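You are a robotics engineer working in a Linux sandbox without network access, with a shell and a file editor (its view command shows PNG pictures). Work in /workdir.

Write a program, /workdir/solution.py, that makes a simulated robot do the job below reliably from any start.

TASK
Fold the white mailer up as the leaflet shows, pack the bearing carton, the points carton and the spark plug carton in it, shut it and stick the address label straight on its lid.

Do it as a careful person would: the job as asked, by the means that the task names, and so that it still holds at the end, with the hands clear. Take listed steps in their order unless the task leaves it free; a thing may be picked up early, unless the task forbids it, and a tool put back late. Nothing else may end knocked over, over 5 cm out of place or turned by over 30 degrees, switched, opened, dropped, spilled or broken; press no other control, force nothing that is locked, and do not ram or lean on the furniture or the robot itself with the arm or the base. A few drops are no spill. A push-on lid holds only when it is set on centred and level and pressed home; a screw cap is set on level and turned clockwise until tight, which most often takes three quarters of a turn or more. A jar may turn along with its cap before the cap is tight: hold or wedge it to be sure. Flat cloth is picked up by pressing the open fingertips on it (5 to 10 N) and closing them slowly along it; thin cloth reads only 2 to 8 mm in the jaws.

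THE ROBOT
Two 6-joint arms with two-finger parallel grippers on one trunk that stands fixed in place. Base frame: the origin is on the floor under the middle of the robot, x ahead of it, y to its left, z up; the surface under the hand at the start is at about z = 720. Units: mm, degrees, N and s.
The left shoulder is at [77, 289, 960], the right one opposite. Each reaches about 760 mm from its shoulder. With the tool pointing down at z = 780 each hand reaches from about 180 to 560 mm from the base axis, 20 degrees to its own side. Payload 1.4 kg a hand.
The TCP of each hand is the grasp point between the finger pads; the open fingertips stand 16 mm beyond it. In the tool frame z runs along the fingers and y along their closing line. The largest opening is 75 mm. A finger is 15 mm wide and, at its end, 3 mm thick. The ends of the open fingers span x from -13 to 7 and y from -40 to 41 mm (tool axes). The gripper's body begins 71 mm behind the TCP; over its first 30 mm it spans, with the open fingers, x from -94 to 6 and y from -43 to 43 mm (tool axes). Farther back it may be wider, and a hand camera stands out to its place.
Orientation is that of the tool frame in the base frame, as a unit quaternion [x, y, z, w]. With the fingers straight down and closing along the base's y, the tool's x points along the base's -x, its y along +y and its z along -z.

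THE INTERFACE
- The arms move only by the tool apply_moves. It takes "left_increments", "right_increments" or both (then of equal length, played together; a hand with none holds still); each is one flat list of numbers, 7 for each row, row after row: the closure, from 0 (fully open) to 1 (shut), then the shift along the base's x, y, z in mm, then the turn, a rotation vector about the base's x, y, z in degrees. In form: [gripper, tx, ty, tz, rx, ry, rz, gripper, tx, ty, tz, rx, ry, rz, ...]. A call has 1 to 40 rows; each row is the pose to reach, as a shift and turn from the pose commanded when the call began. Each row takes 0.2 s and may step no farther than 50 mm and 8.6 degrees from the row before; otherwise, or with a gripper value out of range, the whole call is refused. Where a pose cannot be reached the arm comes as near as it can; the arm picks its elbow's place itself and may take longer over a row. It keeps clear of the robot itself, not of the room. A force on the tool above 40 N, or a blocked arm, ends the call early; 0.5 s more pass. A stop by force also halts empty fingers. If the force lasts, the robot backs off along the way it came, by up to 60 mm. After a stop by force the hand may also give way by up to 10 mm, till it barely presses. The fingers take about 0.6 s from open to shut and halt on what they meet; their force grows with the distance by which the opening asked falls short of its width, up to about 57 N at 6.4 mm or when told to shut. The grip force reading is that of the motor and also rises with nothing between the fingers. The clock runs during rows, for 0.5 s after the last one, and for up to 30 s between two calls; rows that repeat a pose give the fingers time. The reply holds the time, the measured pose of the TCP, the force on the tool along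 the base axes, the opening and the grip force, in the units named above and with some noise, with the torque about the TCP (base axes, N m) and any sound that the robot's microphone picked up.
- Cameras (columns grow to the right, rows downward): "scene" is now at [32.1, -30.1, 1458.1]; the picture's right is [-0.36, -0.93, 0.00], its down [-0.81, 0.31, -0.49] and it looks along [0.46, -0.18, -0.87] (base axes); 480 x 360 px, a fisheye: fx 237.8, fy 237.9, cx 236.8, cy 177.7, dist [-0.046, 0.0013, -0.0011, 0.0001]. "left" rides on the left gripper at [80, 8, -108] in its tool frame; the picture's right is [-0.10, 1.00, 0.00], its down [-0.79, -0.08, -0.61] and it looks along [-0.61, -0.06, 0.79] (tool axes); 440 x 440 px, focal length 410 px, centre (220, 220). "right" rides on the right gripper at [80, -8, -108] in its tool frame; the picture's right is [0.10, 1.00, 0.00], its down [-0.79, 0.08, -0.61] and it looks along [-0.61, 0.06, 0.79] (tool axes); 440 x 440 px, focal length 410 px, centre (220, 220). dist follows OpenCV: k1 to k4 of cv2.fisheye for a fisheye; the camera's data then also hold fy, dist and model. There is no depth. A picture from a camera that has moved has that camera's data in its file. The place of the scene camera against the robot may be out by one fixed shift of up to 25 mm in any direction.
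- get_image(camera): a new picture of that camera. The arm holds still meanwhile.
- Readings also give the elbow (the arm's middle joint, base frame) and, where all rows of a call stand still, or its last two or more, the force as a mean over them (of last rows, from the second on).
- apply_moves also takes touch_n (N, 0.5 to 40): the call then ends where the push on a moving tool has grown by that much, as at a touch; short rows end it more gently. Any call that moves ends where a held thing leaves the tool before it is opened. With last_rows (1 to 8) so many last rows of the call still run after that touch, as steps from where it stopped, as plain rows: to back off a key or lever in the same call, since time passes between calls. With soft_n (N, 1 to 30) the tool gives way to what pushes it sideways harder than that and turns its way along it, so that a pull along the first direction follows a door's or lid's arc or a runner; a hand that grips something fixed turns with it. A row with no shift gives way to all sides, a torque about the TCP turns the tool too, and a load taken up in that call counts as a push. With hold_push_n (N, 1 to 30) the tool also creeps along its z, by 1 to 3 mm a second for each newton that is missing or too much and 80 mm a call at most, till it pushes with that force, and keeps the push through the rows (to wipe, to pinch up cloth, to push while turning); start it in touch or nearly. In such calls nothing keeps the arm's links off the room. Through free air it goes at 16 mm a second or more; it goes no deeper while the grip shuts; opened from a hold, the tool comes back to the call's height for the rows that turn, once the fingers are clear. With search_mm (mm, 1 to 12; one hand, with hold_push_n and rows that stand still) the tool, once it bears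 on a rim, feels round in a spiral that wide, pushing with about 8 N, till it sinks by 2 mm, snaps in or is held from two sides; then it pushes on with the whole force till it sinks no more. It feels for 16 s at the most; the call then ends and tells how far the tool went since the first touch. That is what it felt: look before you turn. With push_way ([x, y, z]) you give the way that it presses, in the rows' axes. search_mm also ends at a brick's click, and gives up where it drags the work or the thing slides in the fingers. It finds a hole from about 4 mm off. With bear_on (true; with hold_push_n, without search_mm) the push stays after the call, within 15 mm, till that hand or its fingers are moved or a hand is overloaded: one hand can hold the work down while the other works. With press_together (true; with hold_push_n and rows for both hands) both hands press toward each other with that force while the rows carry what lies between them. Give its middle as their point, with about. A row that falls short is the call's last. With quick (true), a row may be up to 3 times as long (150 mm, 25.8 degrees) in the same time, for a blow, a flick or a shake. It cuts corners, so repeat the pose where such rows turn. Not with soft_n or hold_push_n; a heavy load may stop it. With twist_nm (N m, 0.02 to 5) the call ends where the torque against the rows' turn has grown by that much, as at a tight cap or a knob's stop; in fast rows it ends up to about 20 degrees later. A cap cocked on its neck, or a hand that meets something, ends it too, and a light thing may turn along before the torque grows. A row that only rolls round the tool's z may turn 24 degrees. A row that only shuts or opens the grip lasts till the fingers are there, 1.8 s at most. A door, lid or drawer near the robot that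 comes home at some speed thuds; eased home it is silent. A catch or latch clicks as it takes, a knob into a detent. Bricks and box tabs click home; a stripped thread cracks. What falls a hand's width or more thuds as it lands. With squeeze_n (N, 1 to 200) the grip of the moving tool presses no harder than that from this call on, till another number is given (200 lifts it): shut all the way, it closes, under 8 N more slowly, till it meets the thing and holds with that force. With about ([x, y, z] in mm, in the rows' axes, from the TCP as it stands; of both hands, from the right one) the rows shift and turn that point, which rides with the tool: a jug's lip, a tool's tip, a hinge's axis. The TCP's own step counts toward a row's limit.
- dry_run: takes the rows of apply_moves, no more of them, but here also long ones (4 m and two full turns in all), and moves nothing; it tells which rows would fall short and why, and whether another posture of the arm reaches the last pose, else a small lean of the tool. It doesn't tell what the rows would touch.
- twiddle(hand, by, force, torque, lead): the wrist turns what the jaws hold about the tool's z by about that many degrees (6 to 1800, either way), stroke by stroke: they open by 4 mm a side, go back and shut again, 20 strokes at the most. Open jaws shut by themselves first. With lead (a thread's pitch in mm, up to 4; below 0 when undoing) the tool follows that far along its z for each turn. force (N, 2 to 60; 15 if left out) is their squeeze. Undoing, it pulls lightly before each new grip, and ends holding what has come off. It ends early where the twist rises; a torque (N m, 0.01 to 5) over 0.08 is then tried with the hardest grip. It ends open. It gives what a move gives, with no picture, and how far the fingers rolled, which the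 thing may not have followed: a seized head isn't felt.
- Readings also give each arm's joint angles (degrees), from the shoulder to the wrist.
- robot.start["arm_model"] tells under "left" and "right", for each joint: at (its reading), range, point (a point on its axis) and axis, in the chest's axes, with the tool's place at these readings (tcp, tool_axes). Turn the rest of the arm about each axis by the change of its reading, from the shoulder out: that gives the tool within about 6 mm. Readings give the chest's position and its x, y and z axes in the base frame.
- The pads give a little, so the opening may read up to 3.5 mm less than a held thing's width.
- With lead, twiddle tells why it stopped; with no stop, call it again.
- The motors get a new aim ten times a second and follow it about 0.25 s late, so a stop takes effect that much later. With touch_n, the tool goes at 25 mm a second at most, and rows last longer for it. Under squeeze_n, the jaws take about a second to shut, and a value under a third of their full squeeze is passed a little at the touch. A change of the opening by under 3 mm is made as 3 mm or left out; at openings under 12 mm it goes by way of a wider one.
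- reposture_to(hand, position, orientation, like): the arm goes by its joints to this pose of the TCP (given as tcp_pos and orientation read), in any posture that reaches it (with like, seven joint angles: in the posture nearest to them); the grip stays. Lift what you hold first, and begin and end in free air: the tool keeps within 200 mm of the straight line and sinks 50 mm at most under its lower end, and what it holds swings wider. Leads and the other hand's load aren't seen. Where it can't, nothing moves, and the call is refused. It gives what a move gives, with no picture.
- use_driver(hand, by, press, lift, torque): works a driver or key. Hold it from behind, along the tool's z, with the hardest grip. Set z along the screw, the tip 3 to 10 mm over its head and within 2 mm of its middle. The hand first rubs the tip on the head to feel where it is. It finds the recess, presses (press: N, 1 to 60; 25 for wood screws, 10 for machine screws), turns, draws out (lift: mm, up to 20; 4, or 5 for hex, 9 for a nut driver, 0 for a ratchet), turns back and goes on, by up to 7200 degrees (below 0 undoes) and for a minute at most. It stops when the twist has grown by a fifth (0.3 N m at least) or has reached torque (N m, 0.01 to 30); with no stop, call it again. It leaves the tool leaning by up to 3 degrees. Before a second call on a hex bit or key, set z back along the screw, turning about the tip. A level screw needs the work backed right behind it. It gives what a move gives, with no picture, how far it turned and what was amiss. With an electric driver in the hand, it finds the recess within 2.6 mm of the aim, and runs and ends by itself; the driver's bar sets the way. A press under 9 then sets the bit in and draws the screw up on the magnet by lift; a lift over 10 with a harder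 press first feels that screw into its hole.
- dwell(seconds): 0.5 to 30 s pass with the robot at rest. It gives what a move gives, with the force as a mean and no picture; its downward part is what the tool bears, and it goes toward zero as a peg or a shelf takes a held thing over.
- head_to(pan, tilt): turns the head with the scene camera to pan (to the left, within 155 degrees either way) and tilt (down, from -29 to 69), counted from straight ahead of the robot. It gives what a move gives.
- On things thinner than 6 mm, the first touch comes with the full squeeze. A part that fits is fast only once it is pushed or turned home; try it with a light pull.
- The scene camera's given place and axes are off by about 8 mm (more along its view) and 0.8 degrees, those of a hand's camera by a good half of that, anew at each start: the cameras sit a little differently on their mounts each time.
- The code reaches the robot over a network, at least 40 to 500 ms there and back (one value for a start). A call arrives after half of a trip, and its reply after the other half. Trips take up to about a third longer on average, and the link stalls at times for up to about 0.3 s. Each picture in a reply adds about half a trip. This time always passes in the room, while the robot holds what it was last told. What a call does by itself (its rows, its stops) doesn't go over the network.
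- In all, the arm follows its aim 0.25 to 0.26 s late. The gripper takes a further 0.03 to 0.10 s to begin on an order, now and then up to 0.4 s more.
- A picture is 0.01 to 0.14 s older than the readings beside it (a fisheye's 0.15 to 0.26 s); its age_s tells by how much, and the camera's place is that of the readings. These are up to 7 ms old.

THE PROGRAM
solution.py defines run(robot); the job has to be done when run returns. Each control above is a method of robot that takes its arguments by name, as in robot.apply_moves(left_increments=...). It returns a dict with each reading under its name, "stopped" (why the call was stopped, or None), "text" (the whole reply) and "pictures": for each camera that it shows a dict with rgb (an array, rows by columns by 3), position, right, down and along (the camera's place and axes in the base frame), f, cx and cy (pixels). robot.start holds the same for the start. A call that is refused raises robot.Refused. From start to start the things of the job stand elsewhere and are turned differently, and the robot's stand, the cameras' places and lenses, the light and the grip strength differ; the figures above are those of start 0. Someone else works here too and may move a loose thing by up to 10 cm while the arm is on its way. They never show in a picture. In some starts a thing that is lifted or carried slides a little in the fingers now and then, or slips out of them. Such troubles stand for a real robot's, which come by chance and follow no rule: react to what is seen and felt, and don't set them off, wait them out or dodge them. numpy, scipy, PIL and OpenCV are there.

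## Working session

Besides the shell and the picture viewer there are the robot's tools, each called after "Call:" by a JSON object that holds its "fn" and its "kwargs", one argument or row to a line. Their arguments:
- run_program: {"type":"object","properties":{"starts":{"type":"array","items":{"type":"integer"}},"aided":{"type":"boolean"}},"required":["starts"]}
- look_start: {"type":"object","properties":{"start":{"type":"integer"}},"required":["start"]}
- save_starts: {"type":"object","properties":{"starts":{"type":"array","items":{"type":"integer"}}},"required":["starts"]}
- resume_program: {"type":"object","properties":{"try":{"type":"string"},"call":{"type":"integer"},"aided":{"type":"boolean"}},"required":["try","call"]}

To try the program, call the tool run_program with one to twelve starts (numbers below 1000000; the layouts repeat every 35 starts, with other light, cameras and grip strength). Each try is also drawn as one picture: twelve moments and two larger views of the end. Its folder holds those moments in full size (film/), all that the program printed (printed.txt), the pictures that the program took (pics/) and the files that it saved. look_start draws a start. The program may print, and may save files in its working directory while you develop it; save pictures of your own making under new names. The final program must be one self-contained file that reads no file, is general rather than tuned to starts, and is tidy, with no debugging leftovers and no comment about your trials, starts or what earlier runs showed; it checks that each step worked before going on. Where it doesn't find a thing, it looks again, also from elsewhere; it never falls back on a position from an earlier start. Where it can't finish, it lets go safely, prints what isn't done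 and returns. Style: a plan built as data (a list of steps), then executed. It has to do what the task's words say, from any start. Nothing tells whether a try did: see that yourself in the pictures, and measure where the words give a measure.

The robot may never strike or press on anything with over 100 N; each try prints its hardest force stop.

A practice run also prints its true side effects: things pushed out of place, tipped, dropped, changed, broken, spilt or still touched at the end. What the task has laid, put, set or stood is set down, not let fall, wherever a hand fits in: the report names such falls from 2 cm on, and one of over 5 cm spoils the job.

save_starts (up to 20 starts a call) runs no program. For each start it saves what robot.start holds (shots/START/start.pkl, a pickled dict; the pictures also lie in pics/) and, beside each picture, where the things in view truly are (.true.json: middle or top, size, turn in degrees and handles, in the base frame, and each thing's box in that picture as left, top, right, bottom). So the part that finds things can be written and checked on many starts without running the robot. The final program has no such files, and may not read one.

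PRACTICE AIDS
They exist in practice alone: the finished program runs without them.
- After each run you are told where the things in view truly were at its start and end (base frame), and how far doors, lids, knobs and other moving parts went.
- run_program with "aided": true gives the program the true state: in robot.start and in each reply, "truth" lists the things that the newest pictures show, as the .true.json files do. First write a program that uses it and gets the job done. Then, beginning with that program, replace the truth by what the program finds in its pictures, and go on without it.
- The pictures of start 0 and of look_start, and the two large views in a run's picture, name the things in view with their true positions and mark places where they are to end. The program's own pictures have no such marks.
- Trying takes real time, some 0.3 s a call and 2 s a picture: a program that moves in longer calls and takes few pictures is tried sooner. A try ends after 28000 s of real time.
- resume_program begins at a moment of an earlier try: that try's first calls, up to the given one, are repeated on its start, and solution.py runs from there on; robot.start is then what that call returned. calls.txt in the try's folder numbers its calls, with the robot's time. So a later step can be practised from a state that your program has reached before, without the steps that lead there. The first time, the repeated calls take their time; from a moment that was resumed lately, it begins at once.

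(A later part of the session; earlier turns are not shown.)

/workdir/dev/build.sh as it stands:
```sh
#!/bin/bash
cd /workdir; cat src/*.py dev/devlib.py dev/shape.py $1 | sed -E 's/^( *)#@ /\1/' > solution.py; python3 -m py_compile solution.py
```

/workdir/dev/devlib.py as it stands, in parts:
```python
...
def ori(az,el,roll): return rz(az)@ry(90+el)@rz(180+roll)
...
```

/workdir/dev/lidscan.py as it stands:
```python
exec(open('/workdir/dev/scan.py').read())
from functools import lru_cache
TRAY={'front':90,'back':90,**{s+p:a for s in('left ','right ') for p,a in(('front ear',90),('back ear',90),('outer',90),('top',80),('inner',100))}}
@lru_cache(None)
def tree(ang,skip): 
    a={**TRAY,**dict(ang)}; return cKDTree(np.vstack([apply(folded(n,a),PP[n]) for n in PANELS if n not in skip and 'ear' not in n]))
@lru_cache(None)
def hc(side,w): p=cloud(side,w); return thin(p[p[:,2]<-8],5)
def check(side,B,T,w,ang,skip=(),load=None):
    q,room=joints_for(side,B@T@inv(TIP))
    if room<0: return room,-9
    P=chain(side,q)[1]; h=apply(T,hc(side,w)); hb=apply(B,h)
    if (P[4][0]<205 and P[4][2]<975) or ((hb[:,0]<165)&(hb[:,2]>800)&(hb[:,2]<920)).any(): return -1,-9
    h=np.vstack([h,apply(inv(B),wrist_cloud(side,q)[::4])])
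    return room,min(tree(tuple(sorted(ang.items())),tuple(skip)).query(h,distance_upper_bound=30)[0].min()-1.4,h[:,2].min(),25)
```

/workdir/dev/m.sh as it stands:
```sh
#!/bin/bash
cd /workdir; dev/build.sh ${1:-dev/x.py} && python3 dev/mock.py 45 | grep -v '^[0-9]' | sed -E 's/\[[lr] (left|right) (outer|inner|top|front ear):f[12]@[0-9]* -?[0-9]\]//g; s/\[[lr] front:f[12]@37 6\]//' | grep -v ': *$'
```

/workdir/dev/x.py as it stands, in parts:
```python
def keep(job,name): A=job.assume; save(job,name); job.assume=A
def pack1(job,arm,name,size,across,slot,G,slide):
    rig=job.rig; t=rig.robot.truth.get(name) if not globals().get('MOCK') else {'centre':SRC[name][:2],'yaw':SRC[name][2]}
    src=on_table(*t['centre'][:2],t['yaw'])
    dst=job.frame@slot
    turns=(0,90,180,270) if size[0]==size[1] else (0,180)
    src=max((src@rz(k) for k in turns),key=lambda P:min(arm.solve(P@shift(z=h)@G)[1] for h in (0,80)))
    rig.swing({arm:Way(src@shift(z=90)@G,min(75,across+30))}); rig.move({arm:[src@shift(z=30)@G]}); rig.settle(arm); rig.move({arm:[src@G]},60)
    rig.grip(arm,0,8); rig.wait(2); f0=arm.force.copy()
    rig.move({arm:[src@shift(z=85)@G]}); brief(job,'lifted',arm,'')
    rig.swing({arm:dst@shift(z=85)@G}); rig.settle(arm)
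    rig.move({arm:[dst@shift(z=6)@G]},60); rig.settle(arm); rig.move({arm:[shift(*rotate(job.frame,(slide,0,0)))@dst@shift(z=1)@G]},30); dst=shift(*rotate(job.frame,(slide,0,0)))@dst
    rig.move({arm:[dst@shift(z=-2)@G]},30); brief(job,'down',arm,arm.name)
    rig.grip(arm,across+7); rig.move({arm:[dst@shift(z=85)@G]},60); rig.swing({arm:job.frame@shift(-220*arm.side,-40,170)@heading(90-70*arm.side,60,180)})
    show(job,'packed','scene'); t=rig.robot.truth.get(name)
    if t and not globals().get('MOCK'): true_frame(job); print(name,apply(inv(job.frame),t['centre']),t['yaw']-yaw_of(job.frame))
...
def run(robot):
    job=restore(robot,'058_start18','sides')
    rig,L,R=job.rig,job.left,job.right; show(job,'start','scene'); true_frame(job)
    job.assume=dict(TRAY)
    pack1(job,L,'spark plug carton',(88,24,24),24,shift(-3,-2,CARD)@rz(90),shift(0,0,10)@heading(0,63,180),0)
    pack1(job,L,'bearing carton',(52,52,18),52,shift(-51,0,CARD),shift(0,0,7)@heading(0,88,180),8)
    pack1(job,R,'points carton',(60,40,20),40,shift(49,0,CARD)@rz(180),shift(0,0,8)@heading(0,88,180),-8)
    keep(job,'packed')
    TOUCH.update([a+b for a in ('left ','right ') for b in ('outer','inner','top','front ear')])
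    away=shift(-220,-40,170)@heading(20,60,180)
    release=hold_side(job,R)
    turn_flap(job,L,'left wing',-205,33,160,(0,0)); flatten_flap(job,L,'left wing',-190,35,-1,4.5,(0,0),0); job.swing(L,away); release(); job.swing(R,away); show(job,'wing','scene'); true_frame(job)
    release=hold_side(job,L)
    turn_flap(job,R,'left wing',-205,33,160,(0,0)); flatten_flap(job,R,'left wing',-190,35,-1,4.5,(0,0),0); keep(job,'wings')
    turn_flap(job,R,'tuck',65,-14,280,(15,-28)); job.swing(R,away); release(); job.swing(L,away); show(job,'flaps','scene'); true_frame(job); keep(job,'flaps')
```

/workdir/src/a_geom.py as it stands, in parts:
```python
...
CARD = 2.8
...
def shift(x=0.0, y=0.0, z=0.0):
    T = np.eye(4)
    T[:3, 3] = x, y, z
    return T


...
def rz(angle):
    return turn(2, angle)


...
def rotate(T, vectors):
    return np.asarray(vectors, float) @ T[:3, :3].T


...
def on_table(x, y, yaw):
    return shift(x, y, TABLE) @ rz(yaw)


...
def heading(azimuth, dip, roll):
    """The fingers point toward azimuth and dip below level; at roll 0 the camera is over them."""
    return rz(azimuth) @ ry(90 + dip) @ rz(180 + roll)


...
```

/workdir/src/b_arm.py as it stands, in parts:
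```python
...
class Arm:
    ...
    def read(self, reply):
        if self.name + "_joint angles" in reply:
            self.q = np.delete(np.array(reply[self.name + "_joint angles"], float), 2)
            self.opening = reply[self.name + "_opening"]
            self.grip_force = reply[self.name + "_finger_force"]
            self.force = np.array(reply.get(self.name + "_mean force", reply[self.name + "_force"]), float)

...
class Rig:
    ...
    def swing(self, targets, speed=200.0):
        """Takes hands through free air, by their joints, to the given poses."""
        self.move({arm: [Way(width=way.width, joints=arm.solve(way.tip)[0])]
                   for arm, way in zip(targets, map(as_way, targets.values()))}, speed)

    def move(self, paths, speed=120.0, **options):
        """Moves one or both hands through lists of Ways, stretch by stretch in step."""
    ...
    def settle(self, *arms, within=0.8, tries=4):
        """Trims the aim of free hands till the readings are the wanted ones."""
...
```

```bash
cd /workdir; cat > /tmp/s4.py <<'E'
exec(open('/workdir/dev/lidscan.py').read())
import itertools
B=on_table(425,0,-90)
for ang in ({},{'lid':-30,'tuck':59,'left wing':104,'right wing':104}):
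  print(ang)
  for name,w,z in (('bearing',58,10),('points',46,11),('plug',32,13)):
    for x0 in (0,-20,-30,-40,-50):
        out=[]
        for y0,az,dip in itertools.product((-10,-5,0,5,10,15),range(-30,121,15),(55,62,70,78,86)):
            res=(99,99)
            for h in (0,30,60):
                res=np.minimum(res,check(1,B,shift(x0,y0,z+h)@ori(az,dip,180),w,ang,('floor',)))
                if min(res)<2: break
            out.append((round(min(res[0]/2,res[1]),1),y0,az,dip))
        out.sort(reverse=True); print(name,x0,[(float(o[0]),*o[1:]) for o in out[:3]],[(float(o[0]),*o[1:]) for o in out if o[2]==90][:1])
E
sed -i 's/,h\[:,2\].min(),25)/,h[:,2].min()+(99 if "floor" in skip else 0),25)/' dev/lidscan.py; time python3 /tmp/s4.py
```

```text
{}
bearing 0 [(18.2, 5, 90, 55), (14.8, -10, 90, 62), (14.6, 0, 90, 55)] [(18.2, 5, 90, 55)]
bearing -20 [(16.7, 5, 90, 55), (14.8, -10, 90, 62), (14.6, 0, 90, 55)] [(16.7, 5, 90, 55)]
bearing -30 [(7.8, 0, 90, 62), (7.8, -5, 90, 62), (7.8, -10, 90, 62)] [(7.8, 0, 90, 62)]
bearing -40 [(6.6, 5, 105, 55), (4.6, 0, 105, 55), (3.9, -10, 105, 62)] [(-0.4, 15, 90, 55)]
bearing -50 [(-0.0, 0, 120, 55), (-0.2, 0, 0, 62), (-0.2, 0, -15, 86)] [(-0.7, 10, 90, 55)]
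points 0 [(18.3, 5, 90, 55), (15.2, 0, 90, 55), (15.1, -10, 90, 62)] [(18.3, 5, 90, 55)]
points -20 [(18.3, 5, 90, 55), (15.2, 0, 90, 55), (15.1, -10, 90, 62)] [(18.3, 5, 90, 55)]
points -30 [(13.0, -5, 90, 62), (13.0, -10, 90, 62), (12.2, 10, 90, 55)] [(13.0, -5, 90, 62)]
points -40 [(6.7, 5, 105, 55), (5.4, -10, 105, 62), (5.1, 0, 105, 55)] [(3.8, 5, 90, 62)]
points -50 [(2.9, 5, 105, 55), (2.9, 0, 105, 55), (1.9, -5, 105, 62)] [(-0.3, -10, 90, 70)]
plug 0 [(18.3, 5, 90, 55), (16.0, 0, 90, 55), (16.0, -10, 90, 62)] [(18.3, 5, 90, 55)]
plug -20 [(18.3, 5, 90, 55), (16.0, 0, 90, 55), (16.0, -10, 90, 62)] [(18.3, 5, 90, 55)]
plug -30 [(18.3, 5, 90, 55), (16.0, 0, 90, 55), (16.0, -10, 90, 62)] [(18.3, 5, 90, 55)]
plug -40 [(10.9, -5, 90, 62), (10.9, -10, 90, 62), (9.6, 0, 90, 62)] [(10.9, -5, 90, 62)]
plug -50 [(8.1, -10, 105, 62), (7.4, 0, 105, 55), (6.7, 5, 105, 55)] [(1.1, 5, 90, 62)]
{'lid': -30, 'tuck': 59, 'left wing': 104, 'right wing': 104}
bearing 0 [(23.5, 0, 90, 62), (23.3, 15, 90, 55), (22.4, 5, 90, 62)] [(23.5, 0, 90, 62)]
bearing -20 [(12.7, -5, 75, 70), (12.5, -10, 75, 70), (11.6, 0, 90, 55)] [(11.6, 0, 90, 55)]
bearing -30 [(10.3, 15, 120, 55), (8.4, 5, 105, 55), (8.3, 5, 120, 62)] [(7.1, 0, 90, 55)]
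bearing -40 [(7.4, 15, 120, 55), (6.6, 5, 105, 55), (6.0, 10, 120, 55)] [(-0.3, -5, 90, 78)]
bearing -50 [(4.6, 0, 0, 86), (4.4, 0, -15, 78), (2.5, 5, -15, 86)] [(-0.7, 10, 90, 55)]
points 0 [(25.0, 15, 90, 55), (25.0, 10, 90, 62), (25.0, 5, 90, 62)] [(25.0, 15, 90, 55)]
points -20 [(16.4, -5, 75, 70), (15.2, 5, 75, 62), (14.9, 0, 90, 55)] [(14.9, 0, 90, 55)]
points -30 [(10.6, -5, 90, 55), (10.3, 15, 120, 55), (10.1, -5, 60, 70)] [(10.6, -5, 90, 55)]
points -40 [(8.8, 5, 105, 55), (8.0, 5, -15, 86), (7.3, 15, 120, 55)] [(3.6, -10, 90, 62)]
points -50 [(8.0, 5, -15, 86), (7.2, -5, 0, 86), (7.1, 10, -30, 86)] [(-0.3, -10, 90, 70)]
plug 0 [(25.0, 15, 90, 55), (25.0, 10, 90, 62), (25.0, 5, 90, 62)] [(25.0, 15, 90, 55)]
plug -20 [(17.4, -5, 75, 70), (16.5, 5, 75, 62), (15.6, 10, 60, 62)] [(14.7, 0, 90, 55)]
plug -30 [(13.5, -5, 60, 70), (12.2, 15, 120, 55), (12.0, 0, -15, 86)] [(11.7, -5, 90, 55)]
plug -40 [(12.9, 0, -15, 86), (10.7, -5, 0, 86), (10.4, 10, 120, 55)] [(9.4, -5, 90, 55)]
plug -50 [(11.2, 0, -15, 86), (10.2, -5, 0, 86), (10.1, 10, -30, 86)] [(1.1, 5, 90, 62)]
real	1m36.062s
user	1m36.188s
sys	0m0.044s
```

```bash
cd /workdir; python3 - <<'E'
s=open('dev/x.py').read()
s=s.replace("rig.swing({arm:dst@shift(z=85)@G}); rig.settle(arm)","side=shift(*rotate(job.frame,(-70*arm.side,-35,0))); rig.swing({arm:shift(*rotate(job.frame,(-190*arm.side,-50,0)))@dst@shift(z=85)@G}); rig.move({arm:[side@dst@shift(z=78)@G,dst@shift(z=72)@G]}); rig.settle(arm)")
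s=s.replace("rig.move({arm:[dst@shift(z=85)@G]},60); rig.swing","rig.move({arm:[dst@shift(z=72)@G,side@dst@shift(z=85)@G]},80); rig.swing")
a=s.index("    pack1(job,L,'spark"); b=s.index("    keep(job,'packed')")
s=s[:a]+'''    pack1(job,L,'bearing carton',(52,52,18),52,shift(-24,0,CARD)@rz(90),shift(0,0,8)@heading(0,58,180),0)
    pack1(job,R,'points carton',(60,40,20),40,shift(32,0,CARD)@rz(90),shift(0,0,9)@heading(0,58,180),-30)
    pack1(job,L,'spark plug carton',(88,24,24),24,shift(43,0,CARD)@rz(90),shift(0,0,12)@heading(0,58,180),0)
'''+s[b:]
open('dev/x.py','w').write(s)
E
dev/m.sh | head -24
```

```text
-- start
-- lifted
-- down
-- packed
-- lifted
-- down
-- packed
-- lifted
-- down
-- packed
-- pinched
  m40 line 1153:  [l left wing:f1@23 -1]
-- turned
  m41 line 1156:  [l left wing:f2@23 -1] [l left wing:f1@23 -1]
-- let go
-- before
  m45 line 1176:  [l lid:f2@-0 4]
-- astride
-- flat
-- flap done
-- wing
-- pinched
-- turned
-- let go
```

```bash
cd /workdir; ls; wc -l src/*.py dev/*.py; cat dev/x.py; cat dev/build.sh
```

```text
__pycache__
dev
pics
runs
shots
solution.py
src
start0
v
   144 src/a_geom.py
   293 src/b_arm.py
    54 src/b_box.py
   157 src/c_see.py
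    73 src/d_cal.py
    93 src/e_job.py
   293 src/f_fold.py
   112 src/g_lid.py
    40 dev/back1.py
    29 dev/back2_ears.py
    17 dev/cam.py
    94 dev/devlib.py
    71 dev/fit0.py
    12 dev/full1.py
    20 dev/holdscan.py
    12 dev/kfit.py
    40 dev/kin.py
    15 dev/lidscan.py
    70 dev/mock.py
    19 dev/plans.py
    51 dev/scan.py
    54 dev/shape.py
    16 dev/sheet.py
    34 dev/side1.py
    32 dev/x.py
    34 dev/x0.py
    22 dev/x1.py
    38 dev/x2.py
    26 dev/x3.py
  1965 total
def keep(job,name): A=job.assume; save(job,name); job.assume=A
def pack1(job,arm,name,size,across,slot,G,slide):
    rig=job.rig; t=rig.robot.truth.get(name) if not globals().get('MOCK') else {'centre':SRC[name][:2],'yaw':SRC[name][2]}
    src=on_table(*t['centre'][:2],t['yaw'])
    dst=job.frame@slot
    turns=(0,90,180,270) if size[0]==size[1] else (0,180)
    src=max((src@rz(k) for k in turns),key=lambda P:min(arm.solve(P@shift(z=h)@G)[1] for h in (0,80)))
    rig.swing({arm:Way(src@shift(z=90)@G,min(75,across+30))}); rig.move({arm:[src@shift(z=30)@G]}); rig.settle(arm); rig.move({arm:[src@G]},60)
    rig.grip(arm,0,8); rig.wait(2); f0=arm.force.copy()
    rig.move({arm:[src@shift(z=85)@G]}); brief(job,'lifted',arm,'')
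    side=shift(*rotate(job.frame,(-70*arm.side,-35,0))); rig.swing({arm:shift(*rotate(job.frame,(-190*arm.side,-50,0)))@dst@shift(z=85)@G}); rig.move({arm:[side@dst@shift(z=78)@G,dst@shift(z=72)@G]}); rig.settle(arm)
    rig.move({arm:[dst@shift(z=6)@G]},60); rig.settle(arm); rig.move({arm:[shift(*rotate(job.frame,(slide,0,0)))@dst@shift(z=1)@G]},30); dst=shift(*rotate(job.frame,(slide,0,0)))@dst
    rig.move({arm:[dst@shift(z=-2)@G]},30); brief(job,'down',arm,arm.name)
    rig.grip(arm,across+7); rig.move({arm:[dst@shift(z=72)@G,side@dst@shift(z=85)@G]},80); rig.swing({arm:job.frame@shift(-220*arm.side,-40,170)@heading(90-70*arm.side,60,180)})
    show(job,'packed','scene'); t=rig.robot.truth.get(name)
    if t and not globals().get('MOCK'): true_frame(job); print(name,apply(inv(job.frame),t['centre']),t['yaw']-yaw_of(job.frame))
SRC={'bearing carton':(395,443,40),'spark plug carton':(565,334,-166),'points carton':(448,-269,-75)}
def run(robot):
    job=restore(robot,'058_start18','sides')
    rig,L,R=job.rig,job.left,job.right; show(job,'start','scene'); true_frame(job)
    job.assume=dict(TRAY)
    pack1(job,L,'bearing carton',(52,52,18),52,shift(-24,0,CARD)@rz(90),shift(0,0,8)@heading(0,58,180),0)
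    pack1(job,R,'points carton',(60,40,20),40,shift(32,0,CARD)@rz(90),shift(0,0,9)@heading(0,58,180),-30)
    pack1(job,L,'spark plug carton',(88,24,24),24,shift(43,0,CARD)@rz(90),shift(0,0,12)@heading(0,58,180),0)
    keep(job,'packed')
    TOUCH.update([a+b for a in ('left ','right ') for b in ('outer','inner','top','front ear')])
    away=shift(-220,-40,170)@heading(20,60,180)
    release=hold_side(job,R)
    turn_flap(job,L,'left wing',-205,33,160,(0,0)); flatten_flap(job,L,'left wing',-190,35,-1,4.5,(0,0),0); job.swing(L,away); release(); job.swing(R,away); show(job,'wing','scene'); true_frame(job)
    release=hold_side(job,L)
    turn_flap(job,R,'left wing',-205,33,160,(0,0)); flatten_flap(job,R,'left wing',-190,35,-1,4.5,(0,0),0); keep(job,'wings')
    turn_flap(job,R,'tuck',65,-14,280,(15,-28)); job.swing(R,away); release(); job.swing(L,away); show(job,'flaps','scene'); true_frame(job); keep(job,'flaps')
#!/bin/bash
cd /workdir; cat src/*.py dev/devlib.py dev/shape.py $1 | sed -E 's/^( *)#@ /\1/' > solution.py; python3 -m py_compile solution.py
```

```bash
cd /workdir; cat src/a_geom.py src/b_arm.py src/b_box.py
```

```text
"""Fold a roll-end mailer, pack three cartons in it, shut it and stick the label on its lid.

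Lengths are in mm, angles in degrees. A pose is a 4 x 4 matrix. The mailer's frame has its origin
on the table under the middle of the floor panel, x to the mailer's right and y toward its lid.
"""
import re

import cv2
import numpy as np
from scipy.ndimage import map_coordinates
from scipy.optimize import least_squares
from scipy.spatial.transform import Rotation

TABLE = 720.0
CARD = 2.8
UP = np.array([0.0, 0.0, 1.0])


class Failed(Exception):
    """A step could not be done."""


# ---------------------------------------------------------------- geometry

def unit(v):
    v = np.asarray(v, float)
    return v / np.linalg.norm(v, axis=-1, keepdims=True)


def wrap(angle):
    return (angle + 180.0) % 360.0 - 180.0


def cos(angle):
    return np.cos(np.radians(angle))


def sin(angle):
    return np.sin(np.radians(angle))


def shift(x=0.0, y=0.0, z=0.0):
    T = np.eye(4)
    T[:3, 3] = x, y, z
    return T


def turn(axis, angle):
    T = np.eye(4)
    i, j = (axis + 1) % 3, (axis + 2) % 3
    T[i, i] = T[j, j] = cos(angle)
    T[j, i] = sin(angle)
    T[i, j] = -T[j, i]
    return T


def rx(angle):
    return turn(0, angle)


def ry(angle):
    return turn(1, angle)


def rz(angle):
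    return turn(2, angle)


def nudge(v):
    """The pose given by a shift v[:3] and a rotation vector v[3:]."""
    T = shift(*v[:3])
    T[:3, :3] = cv2.Rodrigues(np.radians(np.asarray(v[3:6], float)))[0]
    return T


def rotvec(R):
    return Rotation.from_matrix(R[:3, :3]).as_rotvec(degrees=True)


def inv(T):
    I = np.eye(4)
    I[:3, :3] = T[:3, :3].T
    I[:3, 3] = -I[:3, :3] @ T[:3, 3]
    return I


def apply(T, points):
    return np.asarray(points, float) @ T[:3, :3].T + T[:3, 3]


def rotate(T, vectors):
    return np.asarray(vectors, float) @ T[:3, :3].T


def yaw_of(T):
    return np.degrees(np.arctan2(T[1, 0], T[0, 0]))


def on_table(x, y, yaw):
    return shift(x, y, TABLE) @ rz(yaw)


def blend(A, B, s):
    """The pose at the share s of the way from A to B."""
    T = nudge(np.r_[0, 0, 0, s * rotvec(B @ inv(A))]) @ A
    T[:3, 3] = A[:3, 3] + s * (B[:3, 3] - A[:3, 3])
    return T


def gap(A, B):
    """The distance and the angle between two poses."""
    return np.linalg.norm(A[:3, 3] - B[:3, 3]), np.linalg.norm(rotvec(B @ inv(A)))


def tool(point, along, camera_side):
    """The pose of the fingertips at point, with the fingers running along the given direction."""
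    z = unit(along)
    x = unit(np.asarray(camera_side, float) - z * np.dot(camera_side, z))
    T = shift(*point)
    T[:3, :3] = np.c_[x, np.cross(z, x), z]
    return T


def heading(azimuth, dip, roll):
    """The fingers point toward azimuth and dip below level; at roll 0 the camera is over them."""
    return rz(azimuth) @ ry(90 + dip) @ rz(180 + roll)


def by_finger(T, toward, width):
    """The pose at which one finger, the one farthest toward the given way, has its tip where T has its origin."""
    return T @ shift(0, -np.sign(T[:3, 1] @ toward) * (width / 2 + 2), 0)


def between(x, table):
    """The rest of a table's row, interpolated at the value x of its first column."""
    table = np.asarray(table, float)
    return [np.interp(x, table[:, 0], column) for column in table.T[1:]]


def steps(first, last, step):
    """Even steps, none longer than step, from just after first to last."""
    return np.linspace(first, last, int(abs(last - first) / step - 1e-9) + 2)[1:]


# ---------------------------------------------------------------- arms

JOINT_RANGE = np.array([[-148, 173], [-88, 118], [2, 175], [-88, 88], [2, 178], [-118, 118]], float)
FRICTION = np.array([0.28, 1.08, 0.68, 0.6, 0.62, 0.62])     # how far each joint trails its aim
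STIFFNESS = np.array([80.0, 80.0, 80.0, 10.0, 10.0, 10.0])   # N m / rad
YIELD = 0.6                                                  # the share of the sag that a push causes too
OPEN = 75.0
TIP = shift(1, 0, 16)                                        # between the fingertips, from the TCP
FLANGE = shift(166.3, 0, -44) @ ry(90)

# What an arm's readings are off by, and how far that may be: joint zeros, sag under the arm's own
# weight, the place and lean of its foot, and the seat of its camera.
ZERO, SAG, FOOT, MOUNT, GEAR = slice(0, 6), slice(6, 12), slice(12, 18), slice(18, 24), slice(24, 30)
ARM_MEAN = np.r_[np.zeros(6), 0, 0.07, 0.15, 1.0, 2.0, 0.5, np.zeros(4), -1.0, 0, np.zeros(12)]
ARM_SPREAD = np.r_[1.5, 1.5, 1.5, 3, 3, 3, 0.01, 0.05, 0.15, 0.5, 0.8, 0.5, 8, 5, 4, 0.5, 0.6, 0.01,
                   6, 4, 8, 0.6, 0.6, 0.6, 0.4, 0.2, 0.3, 0.3, 0.5, 0.1]


def chain(side, q):
    """The TCP's pose, and a point on each joint's axis and that axis, for the joint angles q."""
    links = ((shift(60, 300 * side, 960), 2, -side, q[0]), (shift(20), 1, 1, q[1]),
             (shift(z=264), 1, 1, q[2] - 90), (shift(245, 0, 60), 1, 1, q[3]),
             (shift(74), 2, side, q[4] - 90), (np.eye(4), 0, -side, q[5]))
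    T, points, axes = np.eye(4), [], []
    for link, axis, sign, angle in links:
        T = T @ link @ turn(axis, sign * angle)
        points.append(T[:3, 3])
        axes.append(sign * T[:3, axis])
    return T @ FLANGE, np.array(points), np.array(axes)


def joints_for(side, T):
    """The joint angles for a TCP pose, and the room left to the nearest limit (below 0: out of reach)."""
    wrist = apply(T, [-44, 0, -166.3]) - [60, 300 * side, 960]
    swing = np.degrees(np.arctan2(wrist[1], wrist[0]))
    z, wrist = rotate(rz(-swing), [T[:3, 2], wrist])
    q5 = 90 + side * np.degrees(np.arcsin(np.clip(z[1], -1, 1)))
    pitch = wrap(np.degrees(np.arctan2(-z[2], z[0])) - 90) + 90
    x, y = wrist[0] - 20 - 74 * cos(pitch), wrist[2] + 74 * sin(pitch)
    upper, fore, span = 264.0, np.hypot(245, 60), np.hypot(x, y)
    bend = np.arccos(np.clip((span ** 2 - upper ** 2 - fore ** 2) / (2 * upper * fore), -1, 1))
    q2 = np.degrees(np.arctan2(x, y) - np.arctan2(fore * np.sin(bend), upper + fore * np.cos(bend)))
    q3 = np.degrees(bend + np.arctan2(60, 245))
    roll = inv(rz(swing) @ ry(pitch) @ rz(side * (q5 - 90))) @ T @ ry(-90)
    q = np.array([-side * swing, q2, q3, pitch - q2 - q3 + 90, q5,
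                  -side * np.degrees(np.arctan2(roll[2, 1], roll[1, 1]))])
    return q, min((q - JOINT_RANGE[:, 0]).min(), (JOINT_RANGE[:, 1] - q).min(), upper + fore - span)


def pose_of(position, *axes):
    T = shift(*position)
    u, _, v = np.linalg.svd(np.array(axes, float).T)
    T[:3, :3] = u @ v
    return T


class Arm:
    """One arm: its readings, what it was last told, and where its fingertips truly are."""

    def __init__(self, name, reply):
        self.name, self.side = name, 1 if name == "left" else -1
        self.errors = ARM_MEAN.copy()
        self.read(reply)
        picture = reply["pictures"][name]
        self.lens = inv(chain(self.side, self.q)[0]) @ pose_of(
            picture["position"], picture["right"], picture["down"], picture["along"])
        self.aim = self.q.copy()        # the joint angles last commanded
        self.lead = np.zeros(6)         # the part of the aim that overcomes the joints' friction
        self.goal = self.q.copy()       # the readings wanted
        self.push = np.zeros(6)         # the force and the torque (N mm) wanted at the fingertips
        self.extra = np.zeros(3)        # the part of that force that keeps them on their path
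        self.width = self.opening

    def read(self, reply):
        if self.name + "_joint angles" in reply:
            self.q = np.delete(np.array(reply[self.name + "_joint angles"], float), 2)
            self.opening = reply[self.name + "_opening"]
            self.grip_force = reply[self.name + "_finger_force"]
            self.force = np.array(reply.get(self.name + "_mean force", reply[self.name + "_force"]), float)

    def bent(self, q, errors):
        """How far the links stand from the readings q."""
        T, points, axes = chain(self.side, q)
        weights = ((8.0, apply(T, [-35, 0, -120]), 6), (10.0, (points[2] + points[3]) / 2, 3), (5.0, points[3], 3))
        load = sum((np.arange(6) < reach) * (axes * np.cross(at - points, -newtons * UP)).sum(1)
                   for newtons, at, reach in weights) / 1000
        return errors[ZERO] + errors[SAG] * load + errors[GEAR] * (q - [30, 25, 90, 50, 90, 0]) / 60

    def foot(self, errors):
        shoulder = shift(60, 300 * self.side, 960)
        return shoulder @ nudge(errors[FOOT]) @ inv(shoulder)

    def tcp(self, q, errors):
        return self.foot(errors) @ chain(self.side, q + self.bent(q, errors))[0]

    def camera(self, q, errors):
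        return self.tcp(q, errors) @ self.lens @ nudge(errors[MOUNT])

    def tip_at(self, q):
        return self.tcp(q, self.errors) @ TIP

    @property
    def tip(self):
        torque = np.radians(self.aim - self.lead - self.q) * STIFFNESS
        return self.tip_at(self.q - YIELD * self.errors[SAG] * torque)

    @property
    def wanted(self):
        return self.tip_at(self.goal)

    def solve(self, tip):
        """The readings at which the fingertips truly have this pose, and the room left to the limits."""
        true, room = joints_for(self.side, inv(self.foot(self.errors)) @ tip @ inv(TIP))
        q = true - self.bent(true - self.errors[ZERO], self.errors)
        return q, min(room, (q - JOINT_RANGE[:, 0]).min(), (JOINT_RANGE[:, 1] - q).min())

    def give(self, q, push):
        """How far the joints' aim has to lie beyond q for the fingertips to push with this force and torque."""
        T, points, axes = chain(self.side, q)
        torque = (axes * (np.cross((T @ TIP)[:3, 3] - points, push[:3]) + push[3:])).sum(1) / 1000
        return np.degrees(torque / STIFFNESS) + YIELD * self.errors[SAG] * torque

    def softness(self):
        """How far the fingertips give way, in mm for each newton, as a 3 x 3 matrix."""
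        return np.array([self.tip_at(self.goal + self.give(self.goal, push))[:3, 3] - self.wanted[:3, 3]
                         for push in np.eye(6)[:3]]).T


class Way:
    """A stretch of one hand's motion: where it ends, and its opening and push there.

    Along the direction loose, Rig.follow lets the push alone rule.
    """

    def __init__(self, tip=None, width=None, push=None, joints=None, loose=(0, 0, 0)):
        self.tip, self.width, self.joints, self.loose = tip, width, joints, np.array(loose, float)
        self.push = None if push is None else np.r_[push, np.zeros(6 - len(push))]

    def placed(self, frame, side):
        """This Way, given in frame, in the base frame; for side -1 its mirror image."""
        T = frame @ np.diag([side, 1, 1, 1])
        tip = None if self.tip is None else T @ self.tip @ np.diag([1, side, 1, 1])
        push = None if self.push is None else np.r_[rotate(T, self.push[:3]), side * rotate(T, self.push[3:])]
        return Way(tip, self.width, push, self.joints, rotate(T, self.loose))


def as_way(step):
    return step if isinstance(step, Way) else Way(step)


SLACK = Way(push=(0, 0, 0))


class Rig:
    """The robot's two arms, moved so that the true fingertips follow given paths."""

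    def __init__(self, robot):
        self.robot = robot
        self.left, self.right = Arm("left", robot.start), Arm("right", robot.start)
        self.arms = (self.left, self.right)
        self.heard = ""

    def call(self, control, **arguments):
        reply = getattr(self.robot, control)(**arguments)
        for arm in self.arms:
            arm.read(reply)
        self.heard += str(reply.get("heard") or "")
        return reply

    def wait(self, seconds=0.5):
        self.call("dwell", seconds=seconds)

    def send(self, aims, **options):
        """Plays rows of (joint aims, opening) for one or both arms."""
        arms, rows = list(aims), list(zip(*aims.values()))
        while rows:
            last, played = [(arm.aim, arm.width) for arm in arms], []
            for number, row in enumerate(rows):
                steps = max(max(np.divide(gap(chain(arm.side, a[0])[0], chain(arm.side, b[0])[0]), (45, 7.5)))
                            for arm, a, b in zip(arms, last, row))
                for s in np.linspace(0, 1, int(steps) + 2)[1:]:
                    played.append((number + (s == 1), [(a[0] + s * (b[0] - a[0]), b[1]) for a, b in zip(last, row)]))
                last = row
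            played, increments = played[:40], {}
            for k, arm in enumerate(arms):
                origin, flat = chain(arm.side, arm.aim)[0], []
                for _, row in played:
                    arm.aim, arm.width = row[k]
                    T = chain(arm.side, arm.aim)[0]
                    flat += [1 - arm.width / OPEN, *(T[:3, 3] - origin[:3, 3]), *rotvec(T @ inv(origin))]
                increments[arm.name + "_increments"] = [float(v) for v in flat]
            reply = self.call("apply_moves", **increments, **options)
            trouble = reply["stopped"] or next((key for key in reply if "out of reach" in key), None)
            if trouble:
                self.resume(arms)
                if "left the tool" not in trouble:
                    raise Failed("a move was cut short: " + trouble)
                played = played[:int(re.search(r"row (\d+)", trouble).group(1))]
            rows = rows[min(played[-1][0], len(rows) - bool(trouble)):]

    def resume(self, moving):
        """A stop makes both arms slack; the one that stood still takes up its push again."""
        held = {arm: [(arm.aim, arm.width)] for arm in self.arms if arm not in moving}
        for arm in self.arms:
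            arm.aim = arm.q.copy()
        if held:
            self.send(held)

    def grip(self, arm, width, squeeze=200):
        self.send({arm: [(arm.aim, width)]}, squeeze_n=squeeze)

    def swing(self, targets, speed=200.0):
        """Takes hands through free air, by their joints, to the given poses."""
        self.move({arm: [Way(width=way.width, joints=arm.solve(way.tip)[0])]
                   for arm, way in zip(targets, map(as_way, targets.values()))}, speed)

    def move(self, paths, speed=120.0, **options):
        """Moves one or both hands through lists of Ways, stretch by stretch in step."""
        paths = {arm: list(map(as_way, ways)) for arm, ways in paths.items()}
        aims = {arm: [] for arm in paths}
        state = {arm: (arm.goal, arm.width, arm.push, arm.lead) for arm in paths}
        for k in range(max(map(len, paths.values()))):
            ways = {arm: ways[k] if k < len(ways) else Way() for arm, ways in paths.items()}
            count = max(self.rows_for(arm, state[arm], way, speed) for arm, way in ways.items())
            for arm, way in ways.items():
                q0, width0, push0, lead = state[arm]
                width = width0 if way.width is None else way.width
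                push = push0 if way.push is None else way.push
                q, begin = q0, arm.tip_at(q0)
                for s in np.arange(1, count + 1) / count:
                    last = q
                    if way.joints is not None:
                        q = q0 + s * (way.joints - q0)
                    elif way.tip is not None:
                        q, room = arm.solve(blend(begin, way.tip, s))
                        if room < 1.5:
                            raise Failed("the %s hand can't reach %s" % (arm.name, way.tip[:3, 3].round()))
                    lead = np.clip(lead + 12 * (q - last), -FRICTION, FRICTION)
                    aims[arm].append((q + lead + arm.give(q, push0 + s * (push - push0)),
                                      width0 + s * (width - width0)))
                state[arm] = q, width, push, lead
        for arm in paths:
            arm.goal, _, arm.push, arm.lead = state[arm]
            arm.extra = arm.extra * arm.push.any()
        self.send(aims, **options)

    def follow(self, paths, most=6.0, speed=80.0, **options):
        """As move, but with up to so many newtons more, where the work holds the fingertips off their path."""
        for k in range(max(map(len, paths.values()))):
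            step = {}
            for arm, ways in paths.items():
                way = as_way(ways[min(k, len(ways) - 1)])
                firm = np.eye(3) - np.outer(way.loose, way.loose)
                extra = firm @ (arm.extra + 0.8 * np.linalg.solve(
                    firm @ arm.softness() @ firm + np.eye(3), (arm.wanted - arm.tip)[:3, 3]))
                arm.extra = extra * min(1.0, most / max(np.linalg.norm(extra), 1e-6))
                step[arm] = [Way(way.tip, way.width, np.r_[arm.extra, 0, 0, 0] + (0 if way.push is None else way.push))]
            self.move(step, speed, **options)

    @staticmethod
    def rows_for(arm, state, way, speed):
        q0, width, push, _ = state
        begin = arm.tip_at(q0)
        end = way.tip if way.tip is not None else begin if way.joints is None else arm.tip_at(way.joints)
        distance, angle = gap(begin, end)
        swing = np.abs(arm.solve(end)[0] - q0).max()
        rows = max(distance / (0.2 * speed), max(angle, swing) / min(0.05 * speed, 5.0))
        if way.joints is not None:
            rows = max(rows, np.abs(way.joints - q0)[:3].sum() / (0.025 * speed))
        if way.width is not None:
            rows = max(rows, abs(way.width - width) / (0.4 * speed))
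        if way.push is not None:
            rows = max(rows, np.linalg.norm((way.push - push) / [2, 2, 2, 150, 150, 150]))
        return max(1, int(np.ceil(rows)))

    def settle(self, *arms, within=0.8, tries=4):
        """Trims the aim of free hands till the readings are the wanted ones."""
        for _ in range(tries):
            self.wait()
            aims = {}
            for arm in arms:
                distance, angle = gap(arm.tip, arm.wanted)
                if distance > within or angle > within:
                    miss = arm.goal - arm.q
                    onward = np.sign(miss) == np.sign(arm.lead)
                    trimmed = np.where(onward, arm.lead + miss, np.sign(miss) * 0.85 * FRICTION)
                    arm.lead = np.where(np.abs(miss) > 0.12, np.clip(trimmed, -3, 3), arm.lead)
                    aims[arm] = [(arm.goal + arm.lead + arm.give(arm.goal, arm.push), arm.width)]
            if not aims:
                return
            self.send(aims)


# ---------------------------------------------------------------- the mailer

def mirrored(half):
    return list(half) + [(-x, y) for x, y in half[::-1] if x]


def flipped(outline, sx=1, sy=1):
    return [(sx * x, sy * y) for x, y in outline[::sx * sy]]


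def list_panels():
    """Each panel of the flat blank: its parent, a point of its crease, the way it runs from there, its outline."""
    panels = {
        "floor": (None, None, None, mirrored([(103.3, -61.5), (103.3, 61.5)])),
        "front": ("floor", (0, -61.5), (0, -1), mirrored(
            [(0, -111.5), (4, -112.3), (7.2, -114.5), (9.3, -118), (10, -122.3), (99.8, -122.3), (99.8, -61.5)])),
        "back": ("floor", (0, 61.5), (0, 1), mirrored([(99.8, 61.5), (99.8, 122.4)])),
        "lid": ("back", (0, 122.4), (0, 1), mirrored([(92, 122.4), (92, 242.4)])),
        "tuck": ("lid", (0, 242.4), (0, 1), mirrored(
            [(87.8, 242.4), (87.8, 277), (86.3, 283.5), (82, 290), (76, 294.8), (68, 297.3)]))}
    ear = [(99.8, 64.3), (153.7, 64.3), (157.6, 68), (157.6, 104.2), (133, 118.4), (99.8, 120.7)]
    for side, s in (("left", -1), ("right", 1)):
        for name, parent, x, outline in (
                ("front ear", "front", 99.8, flipped(ear, 1, -1)), ("back ear", "back", 99.8, ear),
                ("outer", "floor", 103.3, [(103.3, -63.3), (164.3, -63.3), (164.3, 63.3), (103.3, 63.3)]),
                ("top", side + " outer", 164.3, [(164.3, -59), (171.1, -59), (171.1, 59), (164.3, 59)]),
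                ("inner", side + " top", 171.1, [(171.1, -59), (230.3, -56), (230.3, 56), (171.1, 59)]),
                ("wing", "lid", 92, [(92, 123.5), (97, 123.5), (101, 126.7), (109, 130.6), (115.3, 135.3), (121.7, 141.5),
                                     (133.6, 157), (144.2, 176), (144.2, 217.7), (92, 235.8)])):
            panels[side + " " + name] = parent, (s * x, 0), (s, 0), flipped(outline, s)
    return panels


PANELS = list_panels()


def flat_crease(name):
    """A frame on a panel's crease in the flat blank: x runs out along the panel, z to the mailer's inside."""
    _, point, way, _ = PANELS[name]
    return shift(*point, CARD / 2) @ rz(np.degrees(np.arctan2(way[1], way[0])))


def folded(name, angles):
    """The pose that takes a panel's points from the flat blank to their place with the creases at these angles."""
    if PANELS[name][0] is None:
        return np.eye(4)
    return crease(name, angles) @ ry(-angles.get(name, 0.0)) @ inv(flat_crease(name))


def crease(name, angles):
    """Where that frame of a panel's crease is with the other creases at these angles."""
    return folded(PANELS[name][0], angles) @ flat_crease(name)
```

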